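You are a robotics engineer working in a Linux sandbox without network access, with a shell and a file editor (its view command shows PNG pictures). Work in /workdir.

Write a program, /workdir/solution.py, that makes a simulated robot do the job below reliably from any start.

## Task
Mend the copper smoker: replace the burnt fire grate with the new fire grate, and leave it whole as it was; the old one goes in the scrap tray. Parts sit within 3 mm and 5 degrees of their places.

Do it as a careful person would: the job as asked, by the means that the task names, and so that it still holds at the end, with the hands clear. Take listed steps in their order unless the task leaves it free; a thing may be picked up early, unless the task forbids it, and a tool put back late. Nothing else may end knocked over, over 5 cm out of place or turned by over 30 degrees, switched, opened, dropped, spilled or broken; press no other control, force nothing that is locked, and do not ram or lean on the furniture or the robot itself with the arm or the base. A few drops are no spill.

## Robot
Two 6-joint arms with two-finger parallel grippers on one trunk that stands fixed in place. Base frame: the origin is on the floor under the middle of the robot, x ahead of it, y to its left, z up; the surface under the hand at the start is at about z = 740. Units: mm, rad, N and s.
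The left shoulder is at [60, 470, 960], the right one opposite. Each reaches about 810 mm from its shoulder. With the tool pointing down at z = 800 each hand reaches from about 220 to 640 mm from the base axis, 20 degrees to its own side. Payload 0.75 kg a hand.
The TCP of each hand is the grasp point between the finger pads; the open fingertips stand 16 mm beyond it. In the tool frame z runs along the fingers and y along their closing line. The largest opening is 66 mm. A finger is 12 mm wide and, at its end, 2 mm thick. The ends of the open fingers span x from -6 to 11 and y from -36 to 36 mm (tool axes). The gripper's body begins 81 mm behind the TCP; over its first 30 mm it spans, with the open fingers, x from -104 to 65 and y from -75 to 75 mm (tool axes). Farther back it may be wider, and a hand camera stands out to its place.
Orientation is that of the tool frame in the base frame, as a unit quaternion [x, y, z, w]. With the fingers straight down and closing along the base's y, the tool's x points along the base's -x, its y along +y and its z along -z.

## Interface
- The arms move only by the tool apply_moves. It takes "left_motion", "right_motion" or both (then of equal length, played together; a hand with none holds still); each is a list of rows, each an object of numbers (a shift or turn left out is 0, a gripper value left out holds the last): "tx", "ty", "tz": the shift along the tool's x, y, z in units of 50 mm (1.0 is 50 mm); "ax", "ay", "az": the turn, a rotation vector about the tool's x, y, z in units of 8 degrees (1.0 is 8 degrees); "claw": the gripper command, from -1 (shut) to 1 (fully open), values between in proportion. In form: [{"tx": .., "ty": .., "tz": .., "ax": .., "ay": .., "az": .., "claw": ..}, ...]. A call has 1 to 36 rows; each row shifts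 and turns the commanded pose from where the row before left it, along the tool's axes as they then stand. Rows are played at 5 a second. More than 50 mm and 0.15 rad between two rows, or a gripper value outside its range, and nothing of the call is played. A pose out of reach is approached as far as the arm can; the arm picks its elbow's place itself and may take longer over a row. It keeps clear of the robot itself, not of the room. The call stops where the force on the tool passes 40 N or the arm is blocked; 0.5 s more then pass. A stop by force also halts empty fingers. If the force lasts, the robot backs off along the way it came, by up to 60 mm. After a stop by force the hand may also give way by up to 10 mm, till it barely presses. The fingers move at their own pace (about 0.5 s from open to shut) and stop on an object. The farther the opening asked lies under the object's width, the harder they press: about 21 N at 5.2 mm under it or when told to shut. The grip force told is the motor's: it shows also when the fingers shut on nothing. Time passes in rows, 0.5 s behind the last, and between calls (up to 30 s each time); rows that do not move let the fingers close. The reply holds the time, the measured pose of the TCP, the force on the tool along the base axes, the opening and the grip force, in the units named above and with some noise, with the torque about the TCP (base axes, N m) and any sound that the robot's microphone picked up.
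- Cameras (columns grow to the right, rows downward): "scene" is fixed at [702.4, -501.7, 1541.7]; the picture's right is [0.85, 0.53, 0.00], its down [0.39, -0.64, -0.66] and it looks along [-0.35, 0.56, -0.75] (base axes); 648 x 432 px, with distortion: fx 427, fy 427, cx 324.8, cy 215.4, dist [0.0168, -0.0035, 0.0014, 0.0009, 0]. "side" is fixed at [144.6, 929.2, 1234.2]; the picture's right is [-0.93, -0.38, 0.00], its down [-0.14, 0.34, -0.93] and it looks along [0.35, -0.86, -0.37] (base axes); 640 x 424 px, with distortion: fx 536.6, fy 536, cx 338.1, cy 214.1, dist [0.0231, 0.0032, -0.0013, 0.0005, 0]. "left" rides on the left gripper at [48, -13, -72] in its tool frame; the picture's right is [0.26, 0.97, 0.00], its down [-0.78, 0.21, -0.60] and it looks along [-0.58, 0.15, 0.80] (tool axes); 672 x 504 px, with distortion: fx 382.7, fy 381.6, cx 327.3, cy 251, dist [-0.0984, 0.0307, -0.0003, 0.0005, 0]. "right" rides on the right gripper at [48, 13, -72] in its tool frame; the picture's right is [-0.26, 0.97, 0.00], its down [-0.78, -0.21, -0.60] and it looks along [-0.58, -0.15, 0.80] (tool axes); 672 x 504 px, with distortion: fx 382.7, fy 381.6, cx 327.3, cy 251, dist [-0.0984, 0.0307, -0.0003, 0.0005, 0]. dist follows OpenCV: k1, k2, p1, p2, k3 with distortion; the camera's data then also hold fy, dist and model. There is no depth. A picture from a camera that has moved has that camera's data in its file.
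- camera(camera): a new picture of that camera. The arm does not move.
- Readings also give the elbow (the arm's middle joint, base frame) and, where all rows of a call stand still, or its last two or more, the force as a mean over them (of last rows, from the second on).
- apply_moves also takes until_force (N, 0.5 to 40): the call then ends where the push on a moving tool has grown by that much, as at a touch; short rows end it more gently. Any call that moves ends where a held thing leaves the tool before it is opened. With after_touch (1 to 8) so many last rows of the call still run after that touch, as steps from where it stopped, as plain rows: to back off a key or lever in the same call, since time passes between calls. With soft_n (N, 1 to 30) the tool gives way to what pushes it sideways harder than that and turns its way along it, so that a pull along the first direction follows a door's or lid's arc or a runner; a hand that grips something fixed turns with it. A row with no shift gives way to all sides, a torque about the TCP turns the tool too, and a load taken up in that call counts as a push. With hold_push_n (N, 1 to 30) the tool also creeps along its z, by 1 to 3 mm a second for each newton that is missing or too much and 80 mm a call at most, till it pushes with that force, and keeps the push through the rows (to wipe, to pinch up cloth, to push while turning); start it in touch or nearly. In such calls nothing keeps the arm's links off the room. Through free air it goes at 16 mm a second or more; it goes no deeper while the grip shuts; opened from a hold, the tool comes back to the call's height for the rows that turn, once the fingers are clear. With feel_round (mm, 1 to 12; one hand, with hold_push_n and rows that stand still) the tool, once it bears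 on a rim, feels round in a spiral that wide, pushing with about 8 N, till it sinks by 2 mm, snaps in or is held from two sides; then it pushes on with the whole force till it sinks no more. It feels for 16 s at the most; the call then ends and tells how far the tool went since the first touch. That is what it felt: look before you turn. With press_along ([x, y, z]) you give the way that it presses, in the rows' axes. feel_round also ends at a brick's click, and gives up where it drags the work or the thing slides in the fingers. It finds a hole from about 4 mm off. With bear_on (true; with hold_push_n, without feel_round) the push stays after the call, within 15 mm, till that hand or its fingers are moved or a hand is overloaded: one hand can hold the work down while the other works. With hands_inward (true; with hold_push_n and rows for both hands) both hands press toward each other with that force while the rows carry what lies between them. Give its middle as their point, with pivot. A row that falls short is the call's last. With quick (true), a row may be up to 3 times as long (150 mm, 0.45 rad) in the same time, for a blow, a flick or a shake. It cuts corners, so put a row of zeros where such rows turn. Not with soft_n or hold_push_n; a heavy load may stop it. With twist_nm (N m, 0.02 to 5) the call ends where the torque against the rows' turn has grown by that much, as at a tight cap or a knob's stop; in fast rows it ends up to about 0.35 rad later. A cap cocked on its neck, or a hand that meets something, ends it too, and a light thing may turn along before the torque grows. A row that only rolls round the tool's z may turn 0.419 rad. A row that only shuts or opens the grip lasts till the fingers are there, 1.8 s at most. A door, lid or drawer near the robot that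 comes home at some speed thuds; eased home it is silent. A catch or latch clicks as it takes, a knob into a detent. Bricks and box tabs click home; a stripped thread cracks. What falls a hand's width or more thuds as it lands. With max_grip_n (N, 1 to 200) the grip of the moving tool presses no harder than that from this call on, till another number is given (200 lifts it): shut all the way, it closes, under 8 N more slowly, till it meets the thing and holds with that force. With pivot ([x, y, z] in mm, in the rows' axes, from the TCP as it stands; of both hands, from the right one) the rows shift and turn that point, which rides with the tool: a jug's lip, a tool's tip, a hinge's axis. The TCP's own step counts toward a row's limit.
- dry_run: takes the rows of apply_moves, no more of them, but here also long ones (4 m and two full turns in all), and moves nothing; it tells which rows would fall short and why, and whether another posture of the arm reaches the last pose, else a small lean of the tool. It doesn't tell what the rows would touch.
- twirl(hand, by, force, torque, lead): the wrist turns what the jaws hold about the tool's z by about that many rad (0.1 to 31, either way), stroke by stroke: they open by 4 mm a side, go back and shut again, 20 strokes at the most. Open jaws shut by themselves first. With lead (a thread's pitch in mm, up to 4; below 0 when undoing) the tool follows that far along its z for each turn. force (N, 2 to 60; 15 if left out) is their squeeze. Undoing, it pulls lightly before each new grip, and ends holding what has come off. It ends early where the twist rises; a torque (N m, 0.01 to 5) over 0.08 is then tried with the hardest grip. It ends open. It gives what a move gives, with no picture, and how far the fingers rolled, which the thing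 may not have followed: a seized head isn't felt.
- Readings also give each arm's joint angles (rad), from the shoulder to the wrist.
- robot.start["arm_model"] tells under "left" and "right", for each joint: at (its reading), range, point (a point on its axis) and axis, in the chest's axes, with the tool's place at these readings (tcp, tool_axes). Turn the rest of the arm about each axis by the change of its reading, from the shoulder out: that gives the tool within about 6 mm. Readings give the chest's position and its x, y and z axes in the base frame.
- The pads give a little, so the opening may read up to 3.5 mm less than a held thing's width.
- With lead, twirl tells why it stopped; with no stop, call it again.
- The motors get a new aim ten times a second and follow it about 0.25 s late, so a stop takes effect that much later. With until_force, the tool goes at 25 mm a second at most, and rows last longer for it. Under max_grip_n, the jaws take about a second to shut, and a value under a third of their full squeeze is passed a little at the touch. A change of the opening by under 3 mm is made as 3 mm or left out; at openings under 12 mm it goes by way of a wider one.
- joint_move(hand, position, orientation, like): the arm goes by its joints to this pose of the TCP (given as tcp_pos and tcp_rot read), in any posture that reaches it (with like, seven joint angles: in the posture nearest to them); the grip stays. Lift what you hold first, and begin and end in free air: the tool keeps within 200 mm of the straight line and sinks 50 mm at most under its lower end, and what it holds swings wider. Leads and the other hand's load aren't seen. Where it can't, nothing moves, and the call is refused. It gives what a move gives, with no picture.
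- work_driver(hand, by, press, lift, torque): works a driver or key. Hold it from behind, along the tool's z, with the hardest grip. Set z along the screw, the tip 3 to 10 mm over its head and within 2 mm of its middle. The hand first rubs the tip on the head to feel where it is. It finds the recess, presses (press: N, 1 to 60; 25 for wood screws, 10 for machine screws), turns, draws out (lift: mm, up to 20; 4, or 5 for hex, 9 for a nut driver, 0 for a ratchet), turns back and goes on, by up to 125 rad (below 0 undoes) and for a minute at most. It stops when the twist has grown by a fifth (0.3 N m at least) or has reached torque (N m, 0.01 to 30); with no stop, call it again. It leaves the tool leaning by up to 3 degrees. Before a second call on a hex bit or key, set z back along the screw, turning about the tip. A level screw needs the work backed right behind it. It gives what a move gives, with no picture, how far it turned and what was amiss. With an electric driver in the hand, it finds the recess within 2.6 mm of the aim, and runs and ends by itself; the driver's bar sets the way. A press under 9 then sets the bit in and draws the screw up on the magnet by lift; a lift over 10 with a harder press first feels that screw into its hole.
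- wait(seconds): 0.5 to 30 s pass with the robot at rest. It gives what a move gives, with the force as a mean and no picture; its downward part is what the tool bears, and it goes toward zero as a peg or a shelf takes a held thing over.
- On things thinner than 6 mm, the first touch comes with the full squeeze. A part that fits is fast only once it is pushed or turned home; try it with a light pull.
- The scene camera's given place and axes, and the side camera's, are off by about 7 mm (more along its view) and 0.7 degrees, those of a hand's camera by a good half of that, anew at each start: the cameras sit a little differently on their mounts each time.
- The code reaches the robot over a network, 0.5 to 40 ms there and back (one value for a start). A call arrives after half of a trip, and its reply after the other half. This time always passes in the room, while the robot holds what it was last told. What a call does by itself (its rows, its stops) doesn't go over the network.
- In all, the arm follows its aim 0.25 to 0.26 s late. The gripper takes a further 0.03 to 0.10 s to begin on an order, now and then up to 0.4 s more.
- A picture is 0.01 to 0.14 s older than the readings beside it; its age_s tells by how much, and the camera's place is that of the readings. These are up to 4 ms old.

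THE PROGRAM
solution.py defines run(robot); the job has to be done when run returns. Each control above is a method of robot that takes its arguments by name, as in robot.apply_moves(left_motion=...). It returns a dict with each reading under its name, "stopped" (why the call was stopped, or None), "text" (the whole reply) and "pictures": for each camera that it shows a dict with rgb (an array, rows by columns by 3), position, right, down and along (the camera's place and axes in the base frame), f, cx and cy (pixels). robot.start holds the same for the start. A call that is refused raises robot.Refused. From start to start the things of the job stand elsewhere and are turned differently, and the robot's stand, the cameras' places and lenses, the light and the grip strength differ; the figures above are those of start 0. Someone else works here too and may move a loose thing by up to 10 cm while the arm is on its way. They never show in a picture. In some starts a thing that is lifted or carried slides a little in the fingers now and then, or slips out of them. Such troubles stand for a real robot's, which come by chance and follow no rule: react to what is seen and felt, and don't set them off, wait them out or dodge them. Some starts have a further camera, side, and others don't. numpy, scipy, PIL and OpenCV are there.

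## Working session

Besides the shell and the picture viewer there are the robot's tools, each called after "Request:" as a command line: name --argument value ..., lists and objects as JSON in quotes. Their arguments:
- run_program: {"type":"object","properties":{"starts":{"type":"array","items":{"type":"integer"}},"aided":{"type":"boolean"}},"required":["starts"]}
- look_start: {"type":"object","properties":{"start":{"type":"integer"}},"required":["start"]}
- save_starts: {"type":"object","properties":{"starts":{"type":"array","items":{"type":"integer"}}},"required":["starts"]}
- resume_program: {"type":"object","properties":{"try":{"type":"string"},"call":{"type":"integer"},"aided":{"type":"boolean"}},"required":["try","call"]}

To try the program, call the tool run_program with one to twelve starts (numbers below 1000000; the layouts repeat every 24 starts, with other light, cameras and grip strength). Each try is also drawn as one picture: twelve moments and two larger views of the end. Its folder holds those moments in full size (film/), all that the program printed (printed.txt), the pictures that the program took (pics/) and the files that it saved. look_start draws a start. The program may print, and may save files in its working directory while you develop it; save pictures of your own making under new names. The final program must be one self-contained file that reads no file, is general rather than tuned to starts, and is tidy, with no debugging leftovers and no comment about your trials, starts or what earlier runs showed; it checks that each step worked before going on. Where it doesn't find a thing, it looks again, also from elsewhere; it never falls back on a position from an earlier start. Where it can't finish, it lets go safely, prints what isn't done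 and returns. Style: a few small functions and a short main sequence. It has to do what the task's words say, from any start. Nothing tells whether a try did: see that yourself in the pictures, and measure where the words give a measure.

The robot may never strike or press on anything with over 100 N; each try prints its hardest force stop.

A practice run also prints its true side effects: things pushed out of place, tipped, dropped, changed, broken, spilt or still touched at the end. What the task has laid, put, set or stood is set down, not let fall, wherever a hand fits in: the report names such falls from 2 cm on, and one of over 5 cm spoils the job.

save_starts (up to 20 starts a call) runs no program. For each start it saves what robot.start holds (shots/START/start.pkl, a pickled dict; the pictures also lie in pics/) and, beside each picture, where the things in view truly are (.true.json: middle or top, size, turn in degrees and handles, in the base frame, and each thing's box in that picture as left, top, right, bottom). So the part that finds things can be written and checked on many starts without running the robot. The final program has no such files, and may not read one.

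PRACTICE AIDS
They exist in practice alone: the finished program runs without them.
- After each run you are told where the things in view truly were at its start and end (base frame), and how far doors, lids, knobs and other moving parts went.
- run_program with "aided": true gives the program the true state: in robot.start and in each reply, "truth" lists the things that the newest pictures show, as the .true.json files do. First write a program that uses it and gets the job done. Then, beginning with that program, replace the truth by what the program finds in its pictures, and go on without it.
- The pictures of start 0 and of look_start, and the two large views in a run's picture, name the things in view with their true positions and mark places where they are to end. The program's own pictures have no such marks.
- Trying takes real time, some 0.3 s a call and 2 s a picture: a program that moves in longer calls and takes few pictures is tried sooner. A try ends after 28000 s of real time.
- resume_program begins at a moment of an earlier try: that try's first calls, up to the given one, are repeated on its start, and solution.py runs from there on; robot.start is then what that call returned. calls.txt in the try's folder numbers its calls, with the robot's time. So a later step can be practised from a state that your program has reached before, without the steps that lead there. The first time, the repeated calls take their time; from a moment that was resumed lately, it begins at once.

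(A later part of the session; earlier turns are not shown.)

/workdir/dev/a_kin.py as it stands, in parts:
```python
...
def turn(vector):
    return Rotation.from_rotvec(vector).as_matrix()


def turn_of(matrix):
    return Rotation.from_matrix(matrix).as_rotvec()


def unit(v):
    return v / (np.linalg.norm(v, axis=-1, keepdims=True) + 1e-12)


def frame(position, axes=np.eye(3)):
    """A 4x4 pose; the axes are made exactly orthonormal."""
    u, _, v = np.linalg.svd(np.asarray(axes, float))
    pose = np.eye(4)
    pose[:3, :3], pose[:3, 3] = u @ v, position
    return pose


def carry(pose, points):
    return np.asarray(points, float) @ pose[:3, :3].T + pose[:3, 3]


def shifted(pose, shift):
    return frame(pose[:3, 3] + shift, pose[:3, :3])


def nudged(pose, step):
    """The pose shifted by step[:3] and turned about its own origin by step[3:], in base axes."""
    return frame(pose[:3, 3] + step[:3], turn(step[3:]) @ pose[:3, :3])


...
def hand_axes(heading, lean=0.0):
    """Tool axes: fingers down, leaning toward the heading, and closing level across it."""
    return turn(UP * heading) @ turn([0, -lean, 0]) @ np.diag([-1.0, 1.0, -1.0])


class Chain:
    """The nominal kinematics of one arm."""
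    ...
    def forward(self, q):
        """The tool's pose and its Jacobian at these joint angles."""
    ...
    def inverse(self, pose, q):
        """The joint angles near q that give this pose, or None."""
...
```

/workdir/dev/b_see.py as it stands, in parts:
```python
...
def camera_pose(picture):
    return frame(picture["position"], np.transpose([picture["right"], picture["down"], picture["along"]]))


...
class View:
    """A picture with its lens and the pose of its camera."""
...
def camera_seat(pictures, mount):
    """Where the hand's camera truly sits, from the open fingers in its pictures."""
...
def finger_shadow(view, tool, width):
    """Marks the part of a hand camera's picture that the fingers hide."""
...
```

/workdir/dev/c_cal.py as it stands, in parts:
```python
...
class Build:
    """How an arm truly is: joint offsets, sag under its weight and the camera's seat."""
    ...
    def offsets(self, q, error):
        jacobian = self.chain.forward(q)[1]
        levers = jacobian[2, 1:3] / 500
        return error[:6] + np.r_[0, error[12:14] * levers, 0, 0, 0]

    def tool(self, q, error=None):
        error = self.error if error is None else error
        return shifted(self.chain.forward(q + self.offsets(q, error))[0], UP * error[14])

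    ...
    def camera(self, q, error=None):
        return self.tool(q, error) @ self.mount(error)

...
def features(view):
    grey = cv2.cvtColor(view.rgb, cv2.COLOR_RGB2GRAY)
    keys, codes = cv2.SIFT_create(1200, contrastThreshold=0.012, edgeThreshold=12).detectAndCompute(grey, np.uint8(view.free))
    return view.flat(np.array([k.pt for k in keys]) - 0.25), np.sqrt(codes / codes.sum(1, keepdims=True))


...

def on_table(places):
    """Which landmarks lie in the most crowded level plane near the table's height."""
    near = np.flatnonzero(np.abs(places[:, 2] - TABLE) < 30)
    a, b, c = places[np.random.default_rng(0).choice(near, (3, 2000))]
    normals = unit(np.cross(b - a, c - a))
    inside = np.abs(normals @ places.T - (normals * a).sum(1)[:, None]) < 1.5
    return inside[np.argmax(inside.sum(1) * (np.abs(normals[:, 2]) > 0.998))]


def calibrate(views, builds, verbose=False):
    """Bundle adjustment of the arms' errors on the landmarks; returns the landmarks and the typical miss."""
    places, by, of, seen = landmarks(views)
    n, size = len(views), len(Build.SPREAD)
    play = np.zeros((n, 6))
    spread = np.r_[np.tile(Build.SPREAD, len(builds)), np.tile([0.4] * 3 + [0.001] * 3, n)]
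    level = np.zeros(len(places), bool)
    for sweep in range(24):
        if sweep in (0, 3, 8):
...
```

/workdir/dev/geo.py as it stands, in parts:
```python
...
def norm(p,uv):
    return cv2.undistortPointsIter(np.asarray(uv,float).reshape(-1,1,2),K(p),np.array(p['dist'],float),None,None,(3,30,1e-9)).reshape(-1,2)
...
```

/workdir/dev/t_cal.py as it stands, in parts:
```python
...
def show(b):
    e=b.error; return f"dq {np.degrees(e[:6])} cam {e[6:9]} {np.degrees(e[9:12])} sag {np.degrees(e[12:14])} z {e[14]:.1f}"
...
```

View /workdir/v/a.png

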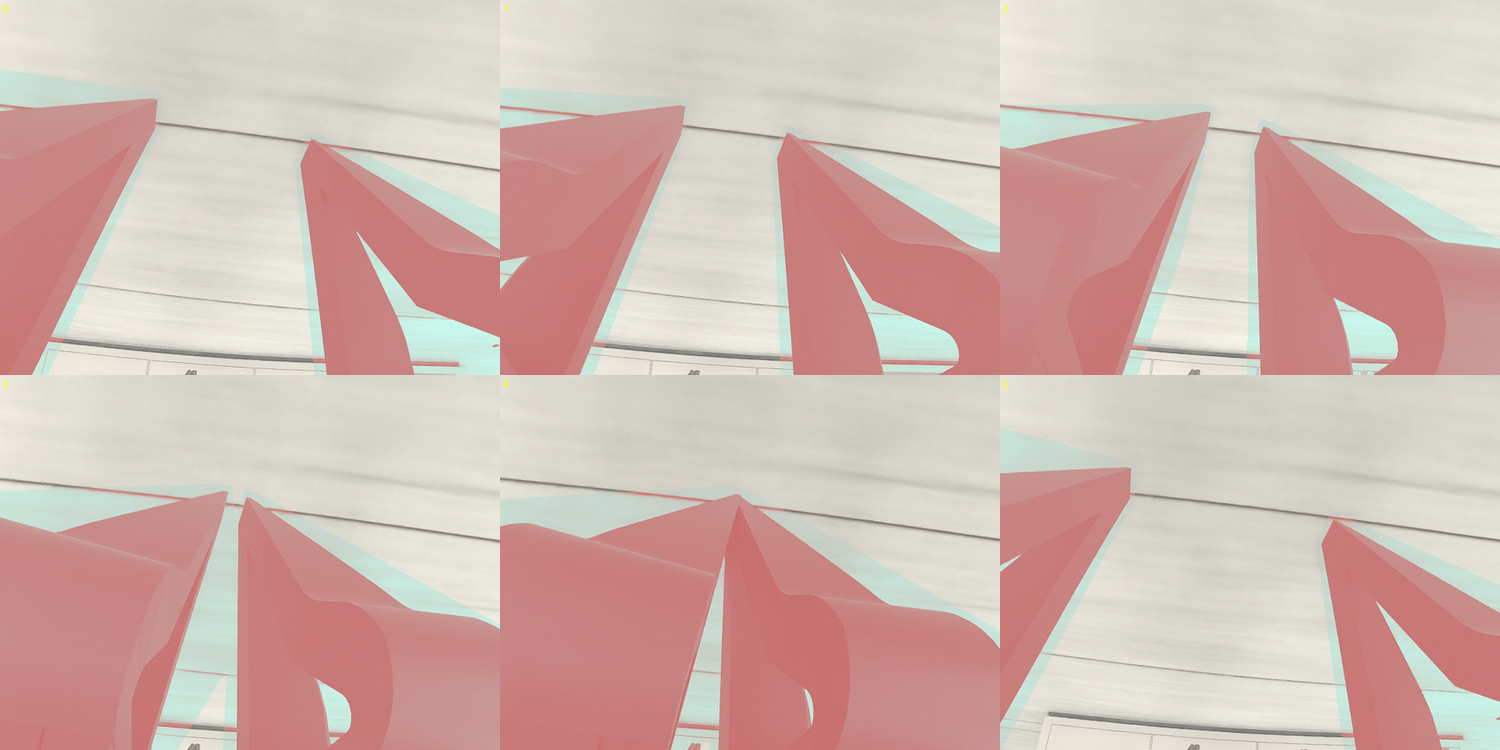

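```bash
cd /workdir/dev; python3 - <<'E'
s=open('c_cal.py').read()
a=s.index("def on_table"); b=s.index("def calibrate")
s=s[:a]+'''def on_table(places):
    """Which landmarks lie in the widest level plane near the table's height."""
    near = np.abs(places[:, 2] - TABLE) < 20
    area = near / (np.linalg.norm(places[:, None] - places, axis=2) < 40).sum(1)
    a, b, c = places[np.random.default_rng(0).choice(len(places), (3, 3000), p=area / area.sum())]
    normals = unit(np.cross(b - a, c - a))
    inside = np.abs(normals @ places.T - (normals * a).sum(1)[:, None]) < 1.5
    return inside[np.argmax(inside @ area * (np.abs(normals[:, 2]) > 0.9995))] & near


'''+s[b:]
open('c_cal.py','w').write(s)
E
OMP_NUM_THREADS=2 python3 t_cal.py runs/004_start4 runs/004_start0 | cut -c1-150
```

```text
left [-4.13  4.99  4.96  0.13 -0.05 -0.3 ] 1.0 0.5850467681884766
right [ 1.73 -0.08  2.51  0.09  0.03 -0.12] 1.0 0.559575080871582
pts 764 level 157 miss 0.24961891412128548 play [0.35 0.61 0.74] [0.14 0.11 0.03] [144 102 110 145 156 175 192 137 136 101 131  98 103 119 158 121 100
time 13.153344631195068 [  2   1   4   8   3  14  36  84  92  26  15  11  11  12  21 112  57]
left dq [-1.11 -0.09 -0.17  3.02 -1.78 -0.31] cam [-0.17  0.54 -0.11] [-0.06 -0.07  0.01] sag [0.04 0.21] z -3.3
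right dq [-0.77 -0.73  0.5   2.39 -2.29  0.35] cam [ 0.06 -0.05 -0.11] [0.22 0.04 0.  ] sag [-0.72  0.29] z 1.5
pts 494 level 80 miss 0.21515513200184447 play [0.19 0.17 0.16] [0.03 0.02 0.03] [138  91  79 103  84  78 145 143 140  53 141 159  88 106  54  84  62 
time 6.537502765655518 [ 2  0  1  0  8  5 17 46 41 15  6  8  5 10  7 26 94]
left dq [-1.17 -0.22 -0.35  3.03 -1.76 -0.2 ] cam [0.09 0.23 0.01] [-0.09 -0.08  0.  ] sag [-0.01 -0.08] z -2.8
right dq [-0.76 -0.32  0.41  2.25 -2.1   0.19] cam [ 0.   -0.06 -0.01] [0.19 0.03 0.  ] sag [-0.11  0.56] z 0.5
   diff left [ 0.47  0.22  1.23 -0.07 -0.05  0.16] [0.27 0.25 0.13 0.02 0.05 0.01]
   diff right [ 0.71  0.42  1.    0.03 -0.21  0.25] [0.22 0.45 1.05 0.05 0.11 0.06]
pts 516 level 114 miss 0.2273917650846928 play [0.38 0.74 0.84] [0.15 0.13 0.05] [131 127 145 122 114 108  95 115 117  68  82 120  93 120  43 112 126 
time 6.845540761947632 [ 1  2  3  0  5  8 19 62 62 22 10  4  6  7 12 81 47]
left dq [-1.2  -0.35  0.32  2.98 -1.85 -0.42] cam [-0.19  0.18 -0.1 ] [-0.12 -0.17  0.  ] sag [-0.08  0.43] z -2.9
right dq [-0.61 -0.09 -0.19  2.44 -2.35  0.56] cam [ 0.12 -0.29 -0.11] [0.19 0.01 0.  ] sag [-0.37 -0.51] z 2.5
   diff left [-0.91  1.69 -0.16  0.14  0.07 -0.04] [0.7  0.12 0.19 0.02 0.04 0.01]
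   diff right [ 0.16  1.7  -0.42  0.02  0.08 -0.07] [0.75 0.18 0.28 0.02 0.07 0.02]
pts 410 level 71 miss 0.20508490529834147 play [0.12 0.1  0.15] [0.02 0.02 0.03] [ 80  44  74 109  78  55 112  78 101  81  33  72  97  88  86 107  97 
time 5.8228600025177 [ 2  3  2  7  6 13 11 41 38  6  9  6  3  6  5 64 23]
left dq [-1.17  0.04 -0.18  3.   -1.96 -0.32] cam [-0.02  0.19 -0.03] [-0.1  -0.08  0.  ] sag [0.02 0.12] z -1.0
right dq [-0.83 -0.31 -0.01  2.26 -1.99  0.32] cam [ 0.08 -0.03 -0.03] [ 0.1  -0.02  0.  ] sag [-0.29  0.29] z -0.8
   diff left [ 0.48  0.37  1.07  0.05 -0.    0.06] [0.26 0.31 0.24 0.06 0.01 0.02]
   diff right [ 1.95  0.72 -0.25  0.07 -0.2   0.06] [0.48 0.67 0.83 0.09 0.06 0.08]
left [ 3.68 -3.97  1.4   0.12  0.01 -0.13] 0.9916666666666667 0.45126986503601074
right [ 5.38  0.02 -4.75  0.04  0.01 -0.13] 1.0 0.5222434997558594
pts 656 level 58 miss 0.22913772000379043 play [0.17 0.14 0.11] [0.02 0.01 0.03] [ 77  70 165 137  97 104  97 109 177  63 156  44  69 176 175 103 100 
time 9.598772525787354 [ 1  3  3  2  4 11  8 34 29 10  8  8  6 11  6 29 66]
left dq [-0.94 -0.27  0.24  1.42  1.79  2.2 ] cam [-0.17  0.41 -0.01] [-0.01 -0.14 -0.02] sag [ 0.07 -0.  ] z -0.2
right dq [ 1.34  0.7  -1.08 -2.94  1.12  2.76] cam [-0.42  0.13  0.  ] [-0.07 -0.07  0.03] sag [ 0.2  -0.03] z -0.2
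pts 393 level 20 miss 0.21359668406843885 play [0.12 0.13 0.1 ] [0.01 0.02 0.02] [ 63 121  42  63 133 130 102 102  87  37 100 125  42  76  18  71  63 
time 5.6221442222595215 [ 1  0  0  1  1  8  4 11  9  6  5  6  5  4  8 21 26]
left dq [-0.93 -0.26  0.25  1.36  1.79  2.23] cam [-0.09  0.12  0.02] [-0.05 -0.13 -0.02] sag [0.13 0.01] z 0.3
right dq [ 1.41  0.44 -1.05 -3.05  1.1   2.77] cam [-0.3   0.16  0.06] [-0.06 -0.09  0.03] sag [ 0.2  -0.21] z -1.7
   diff left [ 0.06 -0.    0.82  0.01 -0.06 -0.01] [0.03 0.06 0.11 0.01 0.02 0.02]
   diff right [-0.33 -0.05 -0.13  0.04 -0.18  0.1 ] [0.27 0.25 0.16 0.01 0.01 0.03]
pts 454 level 28 miss 0.20104312013159403 play [0.13 0.14 0.16] [0.02 0.02 0.02] [ 87  52 103 157 104 148 164  57  70 104  61 107 104 122  44  65  95 
time 4.545165777206421 [ 1  0  1  4  1  2  6 13 16  9 10  7 10  7 13 50 30]
left dq [-0.86  0.13  0.25  1.46  1.62  2.23] cam [0.03 0.16 0.04] [ 0.02 -0.15 -0.02] sag [0.21 0.12] z 0.9
right dq [ 1.33  0.44 -0.78 -2.96  1.06  2.82] cam [-0.17 -0.    0.09] [-0.08 -0.11  0.03] sag [ 0.15 -0.08] z -0.8
   diff left [-0.11 -0.81 -0.52  0.03  0.07 -0.03] [0.21 0.53 0.17 0.07 0.03 0.03]
   diff right [-0.99 -1.05 -0.64 -0.05  0.04 -0.07] [0.27 0.11 0.23 0.01 0.01 0.01]
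pts 385 level 26 miss 0.20816067629615986 play [0.16 0.15 0.14] [0.02 0.01 0.03] [124  45  58 173  69  92 170 114 164 155  27  40  67  54  36 109  47 
time 4.52431845664978 [ 3  0  0  1  1  1  6 14 14  4  6  5  6  4  7  7  9]
left dq [-0.89 -0.19  0.22  1.46  1.69  2.35] cam [-0.06  0.17 -0.01] [-0.04 -0.13 -0.02] sag [ 0.28 -0.09] z 0.4
right dq [ 1.29  0.39 -0.66 -3.03  0.97  2.67] cam [-0.22  0.12 -0.05] [-0.06 -0.07  0.03] sag [0.07 0.17] z 1.0
   diff left [-0.13 -0.47  1.27 -0.12 -0.08  0.11] [0.21 0.17 0.24 0.06 0.02 0.02]
   diff right [-0.41 -1.21  1.29 -0.06 -0.08  0.07] [0.49 0.16 0.08 0.05 0.03 0.02]
```

```bash
cd /workdir/dev; cat > d_arm.py <<'E'
from c_cal import *


# ---------------------------------------------------------------- arms

class Trouble(Exception):
    """A step that did not work."""


def between(a, b, share):
    return nudged(a, gap(b, a) * share)


class Arm:
    """One arm, moved in true coordinates. It tracks the pose last commanded, `aim`."""
    LAG = np.radians([[-0.22, -1.9, -0.6, -0.15, -0.35, -0.25], [0.22, -0.15, 0.15, 0.15, 0.35, 0.25]])

    def __init__(self, robot, side):
        self.robot, self.side, self.sign = robot, side, 1 if side == "left" else -1
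        start = robot.start
        self.chain = Chain(start["arm_model"][side], frame(start["chest position"], np.transpose(start["chest axes"])))
        self.note(start)
        self.aim, self.lag = self.q, self.LAG.copy()
        self.mount = np.linalg.inv(self.reading) @ camera_pose(start["pictures"][side])
        self.build = Build(self.chain, self.mount)

    def note(self, reply):
        self.reply = reply
        q = np.array(reply[self.side + "_joint angles"])[JOINTS]
        self.reading = frame(reply[self.side + "_tcp_pos"], self.chain.forward(q)[0][:3, :3])
        exact = self.chain.inverse(self.reading, q)
        self.q = q if exact is None else exact
        self.width = reply[self.side + "_gripper_width"]
        self.force = np.array(reply.get(self.side + "_mean force") or reply[self.side + "_ft_force"])

    @property
    def pose(self):
        return self.build.tool(self.q)

    def joints_for(self, pose, near=None):
        """The readings at which the tool truly has this pose; None if it is out of reach."""
        q = self.q if near is None else near
        true = self.chain.inverse(shifted(pose, -UP * self.build.error[14]), q)
        if true is None:
            return None
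        q = true - self.build.offsets(true, self.build.error)
        inside = (q > self.chain.range[:, 0] + 0.06).all() and (q < self.chain.range[:, 1] - 0.06).all()
        return q if inside and q[2] > STRETCHED and q[4] > 0.15 else None

    def play(self, aims, claw=None, rest=1, **options):
        """Sends joint aims as rows. Returns False if the call stopped early."""
        aims = list(aims) + [aims[-1]] * rest
        for first in range(0, len(aims), 36):
            poses = [self.chain.forward(q)[0] for q in [self.aim] + aims[first:first + 36]]
            steps = [np.linalg.inv(a) @ b for a, b in zip(poses, poses[1:])]
            rows = [dict(zip(("tx", "ty", "tz", "ax", "ay", "az"),
                             np.r_[s[:3, 3] / 50, np.degrees(turn_of(s[:3, :3])) / 8].round(6).tolist())) for s in steps]
            if claw is not None:
                rows[0]["claw"] = float(claw)
            self.note(self.robot.apply_moves(**{self.side + "_motion": rows}, **options))
            if self.reply["stopped"]:
                self.aim = self.nearest(poses)
                return False
            self.aim = aims[first:first + 36][-1]
        return True

    def nearest(self, poses):
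        """The aim after a stop: the place on the rows' line that the tool had got to."""
        line = [between(a, b, s) for a, b in zip(poses, poses[1:]) for s in np.linspace(0, 1, 11)]
        q = self.chain.inverse(min(line, key=lambda p: np.linalg.norm(p[:3, 3] - self.reading[:3, 3])), self.q)
        return self.q if q is None else q

    def route(self, poses, step):
        """Joint aims along straight lines through the poses, led by what friction holds back."""
        aims, q, lag, here = [], self.q, self.aim - self.q, self.pose
        for pose in poses:
            way = gap(pose, here)
            count = int(max(np.linalg.norm(way[:3]) / step, np.linalg.norm(way[3:]) / 0.08) * 1.3) + 1
            even = np.arange(1, count + 1) / count
            for share in even - 0.3 * np.sin(2 * np.pi * even) / (2 * np.pi):
                ahead = self.joints_for(between(here, pose, share), q)
                if ahead is None:
                    raise Trouble(f"the {self.side} arm cannot reach {pose[:3, 3].round()}")
                lag = np.clip(lag + 5 * (ahead - q), *self.lag)
                aims.append(ahead + lag)
                q = ahead
            here = pose
        return aims

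    def go(self, *poses, step=25, **options):
        return self.play(self.route(poses, step), **options)

    def settle(self, pose, point=(0, 0, 0), within=0.8, tries=8):
        """Creeps till a point that rides with the tool is where this pose puts it."""
        goal = self.joints_for(pose)
        for _ in range(tries):
            miss = carry(pose, point) - carry(self.pose, point)
            if np.linalg.norm(miss * [1, 1, 0.5]) < within:
                break
            short, lag = goal - self.q, self.aim - self.q
            edge = np.where(short > 0, np.maximum(self.lag[1] - 0.002, lag), np.minimum(self.lag[0] + 0.002, lag))
            self.play([np.where(np.abs(short) > 0.001, goal + edge, self.aim)])
            print('   settle',miss.round(1),np.degrees(short).round(2),np.degrees(lag).round(2))
        return np.linalg.norm((carry(pose, point) - carry(self.pose, point))[:2])

    def grip(self, width, **options):
        self.play([self.aim], claw=np.clip(width / 33 - 1, -1, 1), rest=3, **options)

    def look(self):
        picture = self.robot.camera(camera=self.side)["pictures"][self.side]
        return self.view_of(picture, self.q, self.width)

    def view_of(self, picture, near, width):
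        q = self.chain.inverse(camera_pose(picture) @ np.linalg.inv(self.mount), near)
        q = near if q is None else q
        view = View(picture, self.build.camera(q))
        view.build, view.q, view.tool = self.build, q, self.build.tool(q)
        finger_shadow(view, view.tool, width)
        return view

    def bearing(self, point):
        x, y = np.asarray(point)[:2] - self.chain.shoulder[:2]
        return np.arctan2(y, x)

    def around(self, reach, bearing, height, heading=0, lean=0, roll=0):
        """A pose given from the shoulder, in mm and degrees; bearing and heading count toward the other arm."""
        bearing, heading, lean, roll = np.radians([-self.sign * bearing, -self.sign * (bearing + heading), lean, self.sign * roll])
        place = self.chain.shoulder[:2] + reach * np.array([np.cos(bearing), np.sin(bearing)])
        return frame([*place, height], hand_axes(heading, lean) @ turn([roll, 0, 0]))

    def retire(self):
        self.go(self.around(300, 12, 1090))


STRETCHED = 0.42
SURVEY = [(330, 20, 1070, -10, -18, 0), (370, 30, 1050, 45, -14, 14), (320, 50, 1080, -30, -22, -10), (420, 55, 1045, -50, -6, 12),
          (400, 60, 1040, 5, -14, -14), (470, 45, 1060, 30, 0, 0), (440, 35, 1050, -25, -8, 0), (300, 40, 1045, 15, -4, 10),
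          (390, 22, 1090, 75, -8, -12), (310, 45, 1130, -5, -20, 0)]


def survey(arms):
    """Looks over the table with both hands and learns from the pictures how the arms truly are."""
    views = []
    for arm, other in (arms, arms[::-1]):
        other.go(shifted(other.pose, UP * max(0, 1050 - other.pose[2, 3])), other.around(300, 12, 1090))
        shots = []
        for place in SURVEY:
            arm.go(arm.around(*place), step=30, rest=2)
            shots.append((arm.robot.camera(camera=arm.side)["pictures"][arm.side], arm.q, arm.reading))
        mounts = np.array([np.linalg.inv(reading) @ camera_pose(picture) for picture, _, reading in shots]).mean(0)
        arm.mount = frame(mounts[:3, 3], mounts[:3, :3])
        arm.build.seat, share = camera_seat([picture for picture, _, _ in shots], arm.mount)
        print('seat',share,gap(arm.build.seat,arm.mount).round(3))
        views += [arm.view_of(picture, q, arm.width) for picture, q, _ in shots]
    for view in views:
        view.spots, view.codes = features(view)
    places, miss = calibrate(views, [arm.build for arm in arms], True)
    return views, places
E
cat > dv.py <<'E'
"""dev harness: counting/logging robot proxy, checkpoints"""
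import pickle, os, time, sys
import numpy as np
np.set_printoptions(suppress=True,linewidth=200,precision=2)
class Proxy:
    def __init__(s,robot,n=0):
        s.r=robot; s.n=n; s.start=robot.start; s.Refused=robot.Refused; s.truth={}; s.upd(robot.start); s.last=None
    def upd(s,r):
        for t in r.get('truth') or []:
            if 'centre' in t: s.truth[t['name']]=t
    def __getattr__(s,name):
        f=getattr(s.r,name)
        def g(**k):
            r=f(**k)
            if name!='dry_run': s.n+=1
            s.upd(r); s.last=r
            extra={a:b for a,b in r.items() if not a.startswith(('left','right','chest','text','clock','pictures','truth','stopped','taken'))}
            if r.get('stopped') or extra or 'short' in r['text']: print('  !!',s.n,r.get('stopped'),extra,[l for l in r['text'].split('\n') if 'short' in l])
            return r
        return g
class P(pickle.Pickler):
    def persistent_id(s,o): return 'robot' if isinstance(o,Proxy) else None
def dump(o,path):
    import b_see
    b_see.View.__getstate__=lambda v:{**v.__dict__,'slopes':{},'free':v.free.astype(np.uint8),'codes':None}
    with open(path,'wb') as f: P(f).dump(o)
def load(path,robot=None):
    import b_see
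    def st(v,d): v.__dict__.update(d); v.free=v.free.astype(np.float32)
    b_see.View.__setstate__=st
    with open(path,'rb') as f:
        u=pickle.Unpickler(f); u.persistent_load=lambda i:robot; return u.load()
def checkpoint(robot,state):
    dump((robot.n,robot.truth,state),f'ck{robot.n}.pkl'); print('CHECKPOINT',os.getcwd(),robot.n)
def resume(robot,path):
    robot=Proxy(robot); robot.n,robot.truth,state=load(path,robot); return robot,state
def st(arm,tag='',goal=None):
    from a_kin import gap,turn_of
    p=arm.pose
    print(arm.robot.n,tag,arm.side,p[:3,3].round(1),'' if goal is None else gap(p,goal)*[1,1,1,57.3,57.3,57.3],'F',arm.force,'w',arm.width,arm.reply[arm.side+'_grasp_force'],'t',arm.reply['clock'])
E
cat > ../solution.py <<'E'
import sys; sys.path.insert(0,'/workdir/dev')
from d_arm import *
from dv import *
from t_cal import show
def run(robot):
    robot=Proxy(robot)
    L,R=arms=Arm(robot,'left'),Arm(robot,'right')
    views,places=survey(arms)
    for a in arms: print(show(a.build))
    dump((views,places,robot.truth),'survey.pkl')
    c=np.array(robot.truth['smoker funnel top']['centre'][:2])
    R.go(R.around(330,30,1050))
    checkpoint(robot,arms)
    hd=L.bearing(c); V=[]
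    def at(z,lean=0,dx=4): return frame([*c,z],hand_axes(hd,lean))@frame([-dx,0,0])
    L.go(at(1040)); st(L,'',at(1040)); V.append(L.look())
    L.go(at(990),step=10); st(L,'',at(990)); L.settle(at(990)); V.append(L.look())
    L.go(at(957),step=5); st(L,'',at(957)); L.settle(at(957)); st(L,'',at(957)); V.append(L.look())
    R.go(frame([c[0]-70,c[1]-240,1000],hand_axes(1.2,.5)),frame([c[0]-70,c[1]-230,930],hand_axes(1.2,.6))); V.append(R.look())
    L.grip(0); st(L); V.append(R.look())
    checkpoint(robot,arms)
    for i in range(8):
        L.play([L.chain.inverse(shifted(L.chain.forward(L.aim)[0],UP*5),L.aim)],rest=2); st(L); V.append(R.look())
        print({k:(v['centre'],v['tilt']) for k,v in robot.truth.items() if 'smoker' in k and 'leaf' not in k})
    V.append(L.look())
    checkpoint(robot,arms)
    dump(V,'V.pkl')
E
python3 - <<'E'
from d_arm import *
import pickle
class Rb: start=pickle.load(open('../shots/4/start.pkl','rb'))
for side in('left','right'):
    a=Arm(Rb,side)
    for p in SURVEY: print(a.around(*p)[:3,3].round(),np.degrees(a.joints_for(a.around(*p))).round() if a.joints_for(a.around(*p)) is not None else None)
    a.route([a.around(*p) for p in SURVEY],30)
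for q2 in(0.1,0.2,0.3,0.42,0.6):
    q=a.q.copy(); q[2]=q2; T=a.chain.forward(q)[0]; print(q2,np.linalg.norm(T[:3,3]-T[:3,2]*200-a.chain.shoulder))
E
```

```text
[ 370.  357. 1070.] [ 18.   6.  82.   3. 109.   9.]
[ 380.  285. 1050.] [ 30.  15.  74.   0. 111. -43.]
[ 266.  225. 1080.] [ 49.   8.  79.   2. 117.  27.]
[ 301.  126. 1045.] [49.  9. 83. 13. 84. 44.]
[ 260.  124. 1040.] [ 67.  17.  73. -14. 104.  -2.]
[ 392.  138. 1060.] [ 45.  23.  57.  -0.  99. -30.]
[ 420.  218. 1050.] [ 34.  22.  62.   3. 103.  24.]
[ 290.  277. 1045.] [ 35.  -7. 101.   8.  93. -20.]
[ 422.  324. 1090.] [ 28.   0.  85. -12.  86. -70.]
[ 279.  251. 1130.] [ 44.   5.  73.   2. 122.   5.]
[ 370. -357. 1070.] [ 18.   6.  82.   3. 109.   9.]
[ 381. -285. 1050.] [ 30.  15.  74.   0. 111. -43.]
[ 266. -225. 1080.] [ 49.   8.  79.   2. 117.  27.]
[ 301. -126. 1045.] [49.  9. 83. 13. 84. 44.]
[ 260. -123. 1040.] [ 67.  17.  73. -14. 104.  -2.]
[ 393. -138. 1060.] [ 45.  23.  57.  -0.  99. -30.]
[ 421. -218. 1050.] [ 34.  22.  62.   3. 103.  24.]
[ 290. -277. 1045.] [ 35.  -7. 101.   8.  93. -20.]
[ 422. -324. 1090.] [ 28.   0.  85. -12.  86. -70.]
[ 279. -251. 1130.] [ 44.   5.  73.   2. 122.   5.]
0.1 605.2092820013977
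0.2 605.915804146071
0.3 605.1079967576261
0.42 602.1428229340736
0.6 593.6376851736679
```

```bash
cd /workdir; ls; echo ----; cat solution.py; echo ----; wc -l dev/*.py
```

```text
dev
mont.py
pics
runs
shots
solution.py
start0
summ.py
v
----
import sys; sys.path.insert(0,'/workdir/dev')
from d_arm import *
from dv import *
from t_cal import show
def run(robot):
    robot=Proxy(robot)
    L,R=arms=Arm(robot,'left'),Arm(robot,'right')
    views,places=survey(arms)
    for a in arms: print(show(a.build))
    dump((views,places,robot.truth),'survey.pkl')
    c=np.array(robot.truth['smoker funnel top']['centre'][:2])
    R.go(R.around(330,30,1050))
    checkpoint(robot,arms)
    hd=L.bearing(c); V=[]
    def at(z,lean=0,dx=4): return frame([*c,z],hand_axes(hd,lean))@frame([-dx,0,0])
    L.go(at(1040)); st(L,'',at(1040)); V.append(L.look())
    L.go(at(990),step=10); st(L,'',at(990)); L.settle(at(990)); V.append(L.look())
    L.go(at(957),step=5); st(L,'',at(957)); L.settle(at(957)); st(L,'',at(957)); V.append(L.look())
    R.go(frame([c[0]-70,c[1]-240,1000],hand_axes(1.2,.5)),frame([c[0]-70,c[1]-230,930],hand_axes(1.2,.6))); V.append(R.look())
    L.grip(0); st(L); V.append(R.look())
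    checkpoint(robot,arms)
    for i in range(8):
        L.play([L.chain.inverse(shifted(L.chain.forward(L.aim)[0],UP*5),L.aim)],rest=2); st(L); V.append(R.look())
        print({k:(v['centre'],v['tilt']) for k,v in robot.truth.items() if 'smoker' in k and 'leaf' not in k})
    V.append(L.look())
    checkpoint(robot,arms)
    dump(V,'V.pkl')
----
   87 dev/a_kin.py
  143 dev/b_see.py
   83 dev/ba.py
  137 dev/c_cal.py
  158 dev/d_arm.py
   40 dev/dv.py
   18 dev/fing0.py
   25 dev/fing1.py
   72 dev/fing2.py
   58 dev/fing3.py
   31 dev/geo.py
   11 dev/hy.py
    9 dev/hy2.py
   52 dev/kin.py
   25 dev/kin2.py
   43 dev/t_cal.py
   49 dev/x.py
 1041 total
```

```bash
cd /workdir/dev; cat a_kin.py b_see.py
```

```text
import cv2
import numpy as np
from scipy.spatial.transform import Rotation

TABLE = 740.0
UP = np.array([0.0, 0.0, 1.0])
JOINTS = [0, 1, 3, 4, 5, 6]


# ---------------------------------------------------------------- geometry

def turn(vector):
    return Rotation.from_rotvec(vector).as_matrix()


def turn_of(matrix):
    return Rotation.from_matrix(matrix).as_rotvec()


def unit(v):
    return v / (np.linalg.norm(v, axis=-1, keepdims=True) + 1e-12)


def frame(position, axes=np.eye(3)):
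    """A 4x4 pose; the axes are made exactly orthonormal."""
    u, _, v = np.linalg.svd(np.asarray(axes, float))
    pose = np.eye(4)
    pose[:3, :3], pose[:3, 3] = u @ v, position
    return pose


def carry(pose, points):
    return np.asarray(points, float) @ pose[:3, :3].T + pose[:3, 3]


def shifted(pose, shift):
    return frame(pose[:3, 3] + shift, pose[:3, :3])


def nudged(pose, step):
    """The pose shifted by step[:3] and turned about its own origin by step[3:], in base axes."""
    return frame(pose[:3, 3] + step[:3], turn(step[3:]) @ pose[:3, :3])


def gap(a, b):
    """The step that takes pose b to pose a."""
    return np.r_[a[:3, 3] - b[:3, 3], turn_of(a[:3, :3] @ b[:3, :3].T)]


def hand_axes(heading, lean=0.0):
    """Tool axes: fingers down, leaning toward the heading, and closing level across it."""
    return turn(UP * heading) @ turn([0, -lean, 0]) @ np.diag([-1.0, 1.0, -1.0])


class Chain:
    """The nominal kinematics of one arm."""

    def __init__(self, model, chest):
        self.at = np.array(model["at"])[JOINTS]
        self.range = np.array(model["range"])[JOINTS]
        self.points = carry(chest, np.array(model["point"])[JOINTS])
        self.axes = unit(np.array(model["axis"])[JOINTS]) @ chest[:3, :3].T
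        self.tool = chest @ frame(model["tcp"], np.transpose(model["tool_axes"]))
        self.shoulder = self.points[1]

    def forward(self, q):
        """The tool's pose and its Jacobian at these joint angles."""
        pose, points, axes = np.eye(4), [], []
        for point, axis, spin in zip(self.points, self.axes, turn(self.axes * (q - self.at)[:, None])):
            points.append(carry(pose, point))
            axes.append(pose[:3, :3] @ axis)
            link = np.eye(4)
            link[:3, :3], link[:3, 3] = spin, point - spin @ point
            pose = pose @ link
        pose = pose @ self.tool
        return pose, np.c_[np.cross(axes, pose[:3, 3] - np.array(points)), axes].T

    def inverse(self, pose, q):
        """The joint angles near q that give this pose, or None."""
        for _ in range(40):
            now, jacobian = self.forward(q)
            miss = gap(pose, now)
            if np.abs(miss[:3]).max() < 0.01 and np.abs(miss[3:]).max() < 1e-4:
                return q
            step = np.linalg.lstsq(jacobian, miss, rcond=None)[0]
            q = q + step * min(1, 0.4 / np.abs(step).max())
        return None
from a_kin import *


# ---------------------------------------------------------------- pictures

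def camera_pose(picture):
    return frame(picture["position"], np.transpose([picture["right"], picture["down"], picture["along"]]))


def sample(image, pixels):
    """The image's values at these pixels; zero outside it."""
    flat = np.zeros((-(-pixels[..., 0].size // 1024) * 1024, 2), np.float32)
    flat[:pixels[..., 0].size] = pixels.reshape(-1, 2)
    values = cv2.remap(image, flat.reshape(-1, 1024, 2), None, cv2.INTER_LINEAR)
    return values.reshape((len(flat),) + image.shape[2:])[:pixels[..., 0].size].reshape(pixels.shape[:-1] + image.shape[2:])


class View:
    """A picture with its lens and the pose of its camera."""

    def __init__(self, picture, pose):
        self.rgb, self.pose, self.slopes = picture["rgb"], pose, {}
        self.focal = np.array([picture["f"], picture.get("fy", picture["f"])])
        self.middle = np.array([picture["cx"], picture["cy"]])
        self.dist = np.array(picture.get("dist", np.zeros(5)), float)
        self.free = np.ones(self.rgb.shape[:2], np.float32)

    @property
    def eye(self):
        return self.pose[:3, 3]

    def flat(self, pixels):
        """Pixels as undistorted directions (x, y, 1) in the camera's axes."""
        bent = (np.reshape(pixels, (-1, 1, 2)) - self.middle) / self.focal
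        xy = cv2.undistortPointsIter(bent, np.eye(3), self.dist, None, None, (3, 20, 1e-8))
        return np.c_[xy[:, 0], np.ones(len(xy))]

    def pixels(self, points):
        local = (points - self.eye) @ self.pose[:3, :3]
        x, y = np.moveaxis(np.clip(local[..., :2] / np.maximum(local[..., 2:], 1e-3), -2, 2), -1, 0)
        k1, k2, p1, p2, k3 = self.dist
        r = x * x + y * y
        gain = 1 + r * (k1 + r * (k2 + r * k3))
        bent = [x * gain + 2 * p1 * x * y + p2 * (r + 2 * x * x), y * gain + 2 * p2 * x * y + p1 * (r + 2 * y * y)]
        return np.stack(bent, -1) * self.focal + self.middle

    def outline(self, points, tangents):
        """Pixels of points on an edge, and the directions across the edge there."""
        pixels = self.pixels(points)
        return pixels, unit(self.pixels(points + 0.1 * tangents) - pixels)[..., ::-1] * [-1, 1]

    def contrast(self, pixels, across, blur):
        """How steeply the colour changes at these pixels in these directions."""
        if blur not in self.slopes:
            soft = cv2.GaussianBlur(np.log(self.rgb.astype(np.float32) + 10), (0, 0), blur)
            self.slopes[blur] = [cv2.Sobel(soft, -1, *d, scale=blur * 0.3) for d in ((1, 0), (0, 1))]
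        gx, gy = (sample(g, pixels) for g in self.slopes[blur])
        return np.linalg.norm(gx * across[..., :1] + gy * across[..., 1:], axis=-1)

    def evidence(self, points, tangents, blur):
        """From 0 to 1: how well the picture shows an edge at each of these points."""
        pixels, across = self.outline(points, tangents)
        sharp = self.contrast(pixels, across, blur) - 1.5 * self.contrast(pixels, across[..., ::-1] * [-1, 1], blur)
        return np.clip(sharp / 0.15, 0, 1) * sample(self.free, pixels)

    def edges(self, points, tangents, reach):
        """For each point: the pixel of the best edge within reach, the direction across it and a weight."""
        pixels, across = self.outline(points, tangents)
        steps = np.arange(-reach, reach + 0.1, 0.5)
        line = pixels[:, None] + steps[:, None] * across[:, None]
        power = self.contrast(line, across[:, None], 1.0)
        peak = (power[:, 1:-1] >= power[:, :-2]) & (power[:, 1:-1] > power[:, 2:])
        merit = np.sqrt(power[:, 1:-1]) * peak * np.exp(-(steps[1:-1] / reach) ** 2)
        n, k = np.arange(len(pixels)), merit.argmax(1) + 1
        before, top, after = power[n, k - 1], power[n, k], power[n, k + 1]
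        shift = steps[k] + np.clip(0.25 * (before - after) / (before - 2 * top + after - 1e-9), -0.25, 0.25)
        weight = np.clip(top / 0.08 - 0.4, 0, 1) * peak[n, k - 1] * (sample(self.free, line).min(1) > 0.9)
        return pixels + shift[:, None] * across, across, weight


def fit_edges(views, edges_of, state, spread, reaches=(6, 4, 3, 2)):
    """Bends `state` till the edges that edges_of(view, state) predicts lie on those of the pictures.

    edges_of gives points and tangents in the thing's own axes, and a function from a state to the thing's pose.
    Returns the state, its covariance and the share of the visible edge points that were met."""
    start, state = np.array(state, float), np.array(state, float)
    for reach in reaches:
        misses, slopes, weights, visible = [], [], [], 0
        for view in views:
            points, tangents, pose_of = edges_of(view, state)
            if not len(points):
                continue
            pose = pose_of(state)
            found, across, weight = view.edges(carry(pose, points), tangents @ pose[:3, :3].T, reach)
            here = view.pixels(carry(pose, points))
            visible += (sample(view.free, here) > 0.9).sum()
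            misses.append(((found - here) * across).sum(1))
            slopes.append(np.transpose([((view.pixels(carry(pose_of(state + d), points)) - here) * across).sum(1) / d.sum()
                                        for d in np.diag(np.multiply(spread, 1e-3))]))
            weights.append(weight)
        if not misses:
            return state, np.diag(np.square(spread)), 0.0
        miss, slope, weight = np.concatenate(misses), np.vstack(slopes), np.concatenate(weights)
        step = np.zeros_like(state)
        for scale in (reach, reach / 2, reach / 3, reach / 4):
            trust = weight / (1 + ((miss - slope @ step) / scale) ** 2) ** 2 * 0.5
            cover = np.linalg.inv(slope.T @ (slope * trust[:, None]) + np.diag(np.power(spread, -2.0)))
            step = cover @ (slope.T @ (miss * trust) + (start - state) / np.square(spread))
        state = state + step
    return state, cover, (weight * (np.abs(miss - slope @ step) < 1.0)).sum() / max(visible, 30)


def grid(*axes):
    return np.stack(np.meshgrid(*axes, indexing="ij"), -1).reshape(-1, len(axes))


def finger_edges():
    """Points and tangents along the outline of the open fingers, in the tool's axes."""
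    lines = [((0.7, 33, 16), (7.5, 33, 16), 12), ((-1.7, 33.2, 13.5), (-16.5, 37.2, -29), 24), ((9.7, 36.6, 13), (15.3, 47.7, -14), 24)]
    points = np.vstack([np.linspace(a, b, n) for a, b, n in lines])
    tangents = np.vstack([np.tile(unit(np.subtract(b, a)), (n, 1)) for a, b, n in lines])
    return np.vstack([points, points * [1, -1, 1]]), np.vstack([tangents, tangents * [1, -1, 1]])


def camera_seat(pictures, mount):
    """Where the hand's camera truly sits, from the open fingers in its pictures."""
    view = View({**pictures[0], "rgb": np.median([p["rgb"] for p in pictures], axis=0)}, mount)
    points, tangents = finger_edges()
    shifts = grid(np.arange(-12, 13, 1.5), np.arange(-12, 13, 1.5), np.arange(-14, 15, 2.0))
    shift = shifts[view.evidence(points + shifts[:, None], tangents, 3.0).sum(1).argmax()]
    state, _, share = fit_edges([view], lambda v, s: (points, tangents, lambda s: nudged(np.eye(4), s)),
                                np.r_[shift, 0, 0, 0], [5, 5, 5, 0.003, 0.003, 0.003], (8, 5, 3, 2))
    return np.linalg.inv(nudged(np.eye(4), state)) @ mount, share


def finger_shadow(view, tool, width):
    """Marks the part of a hand camera's picture that the fingers hide."""
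    shape = np.array([(-2, -1, 17.5), (10.5, -1, 17.5), (10.5, 3.5, 17.5), (-2, 3.5, 17.5), (-26, 4, -52), (25, -1, -52),
                      (22, 22, -28), (-18, 22, -28), (25, 45, -52), (-26, 45, -52)])
    ends = np.vstack([np.linspace(a, b, 9) for a in shape for b in shape])
    for side in (-1, 1):
        pixels = view.pixels(carry(tool, (ends + [0, width / 2, 0]) * [1, side, 1]))
        cv2.fillConvexPoly(view.free, cv2.convexHull(np.int32(pixels)), 0)
```

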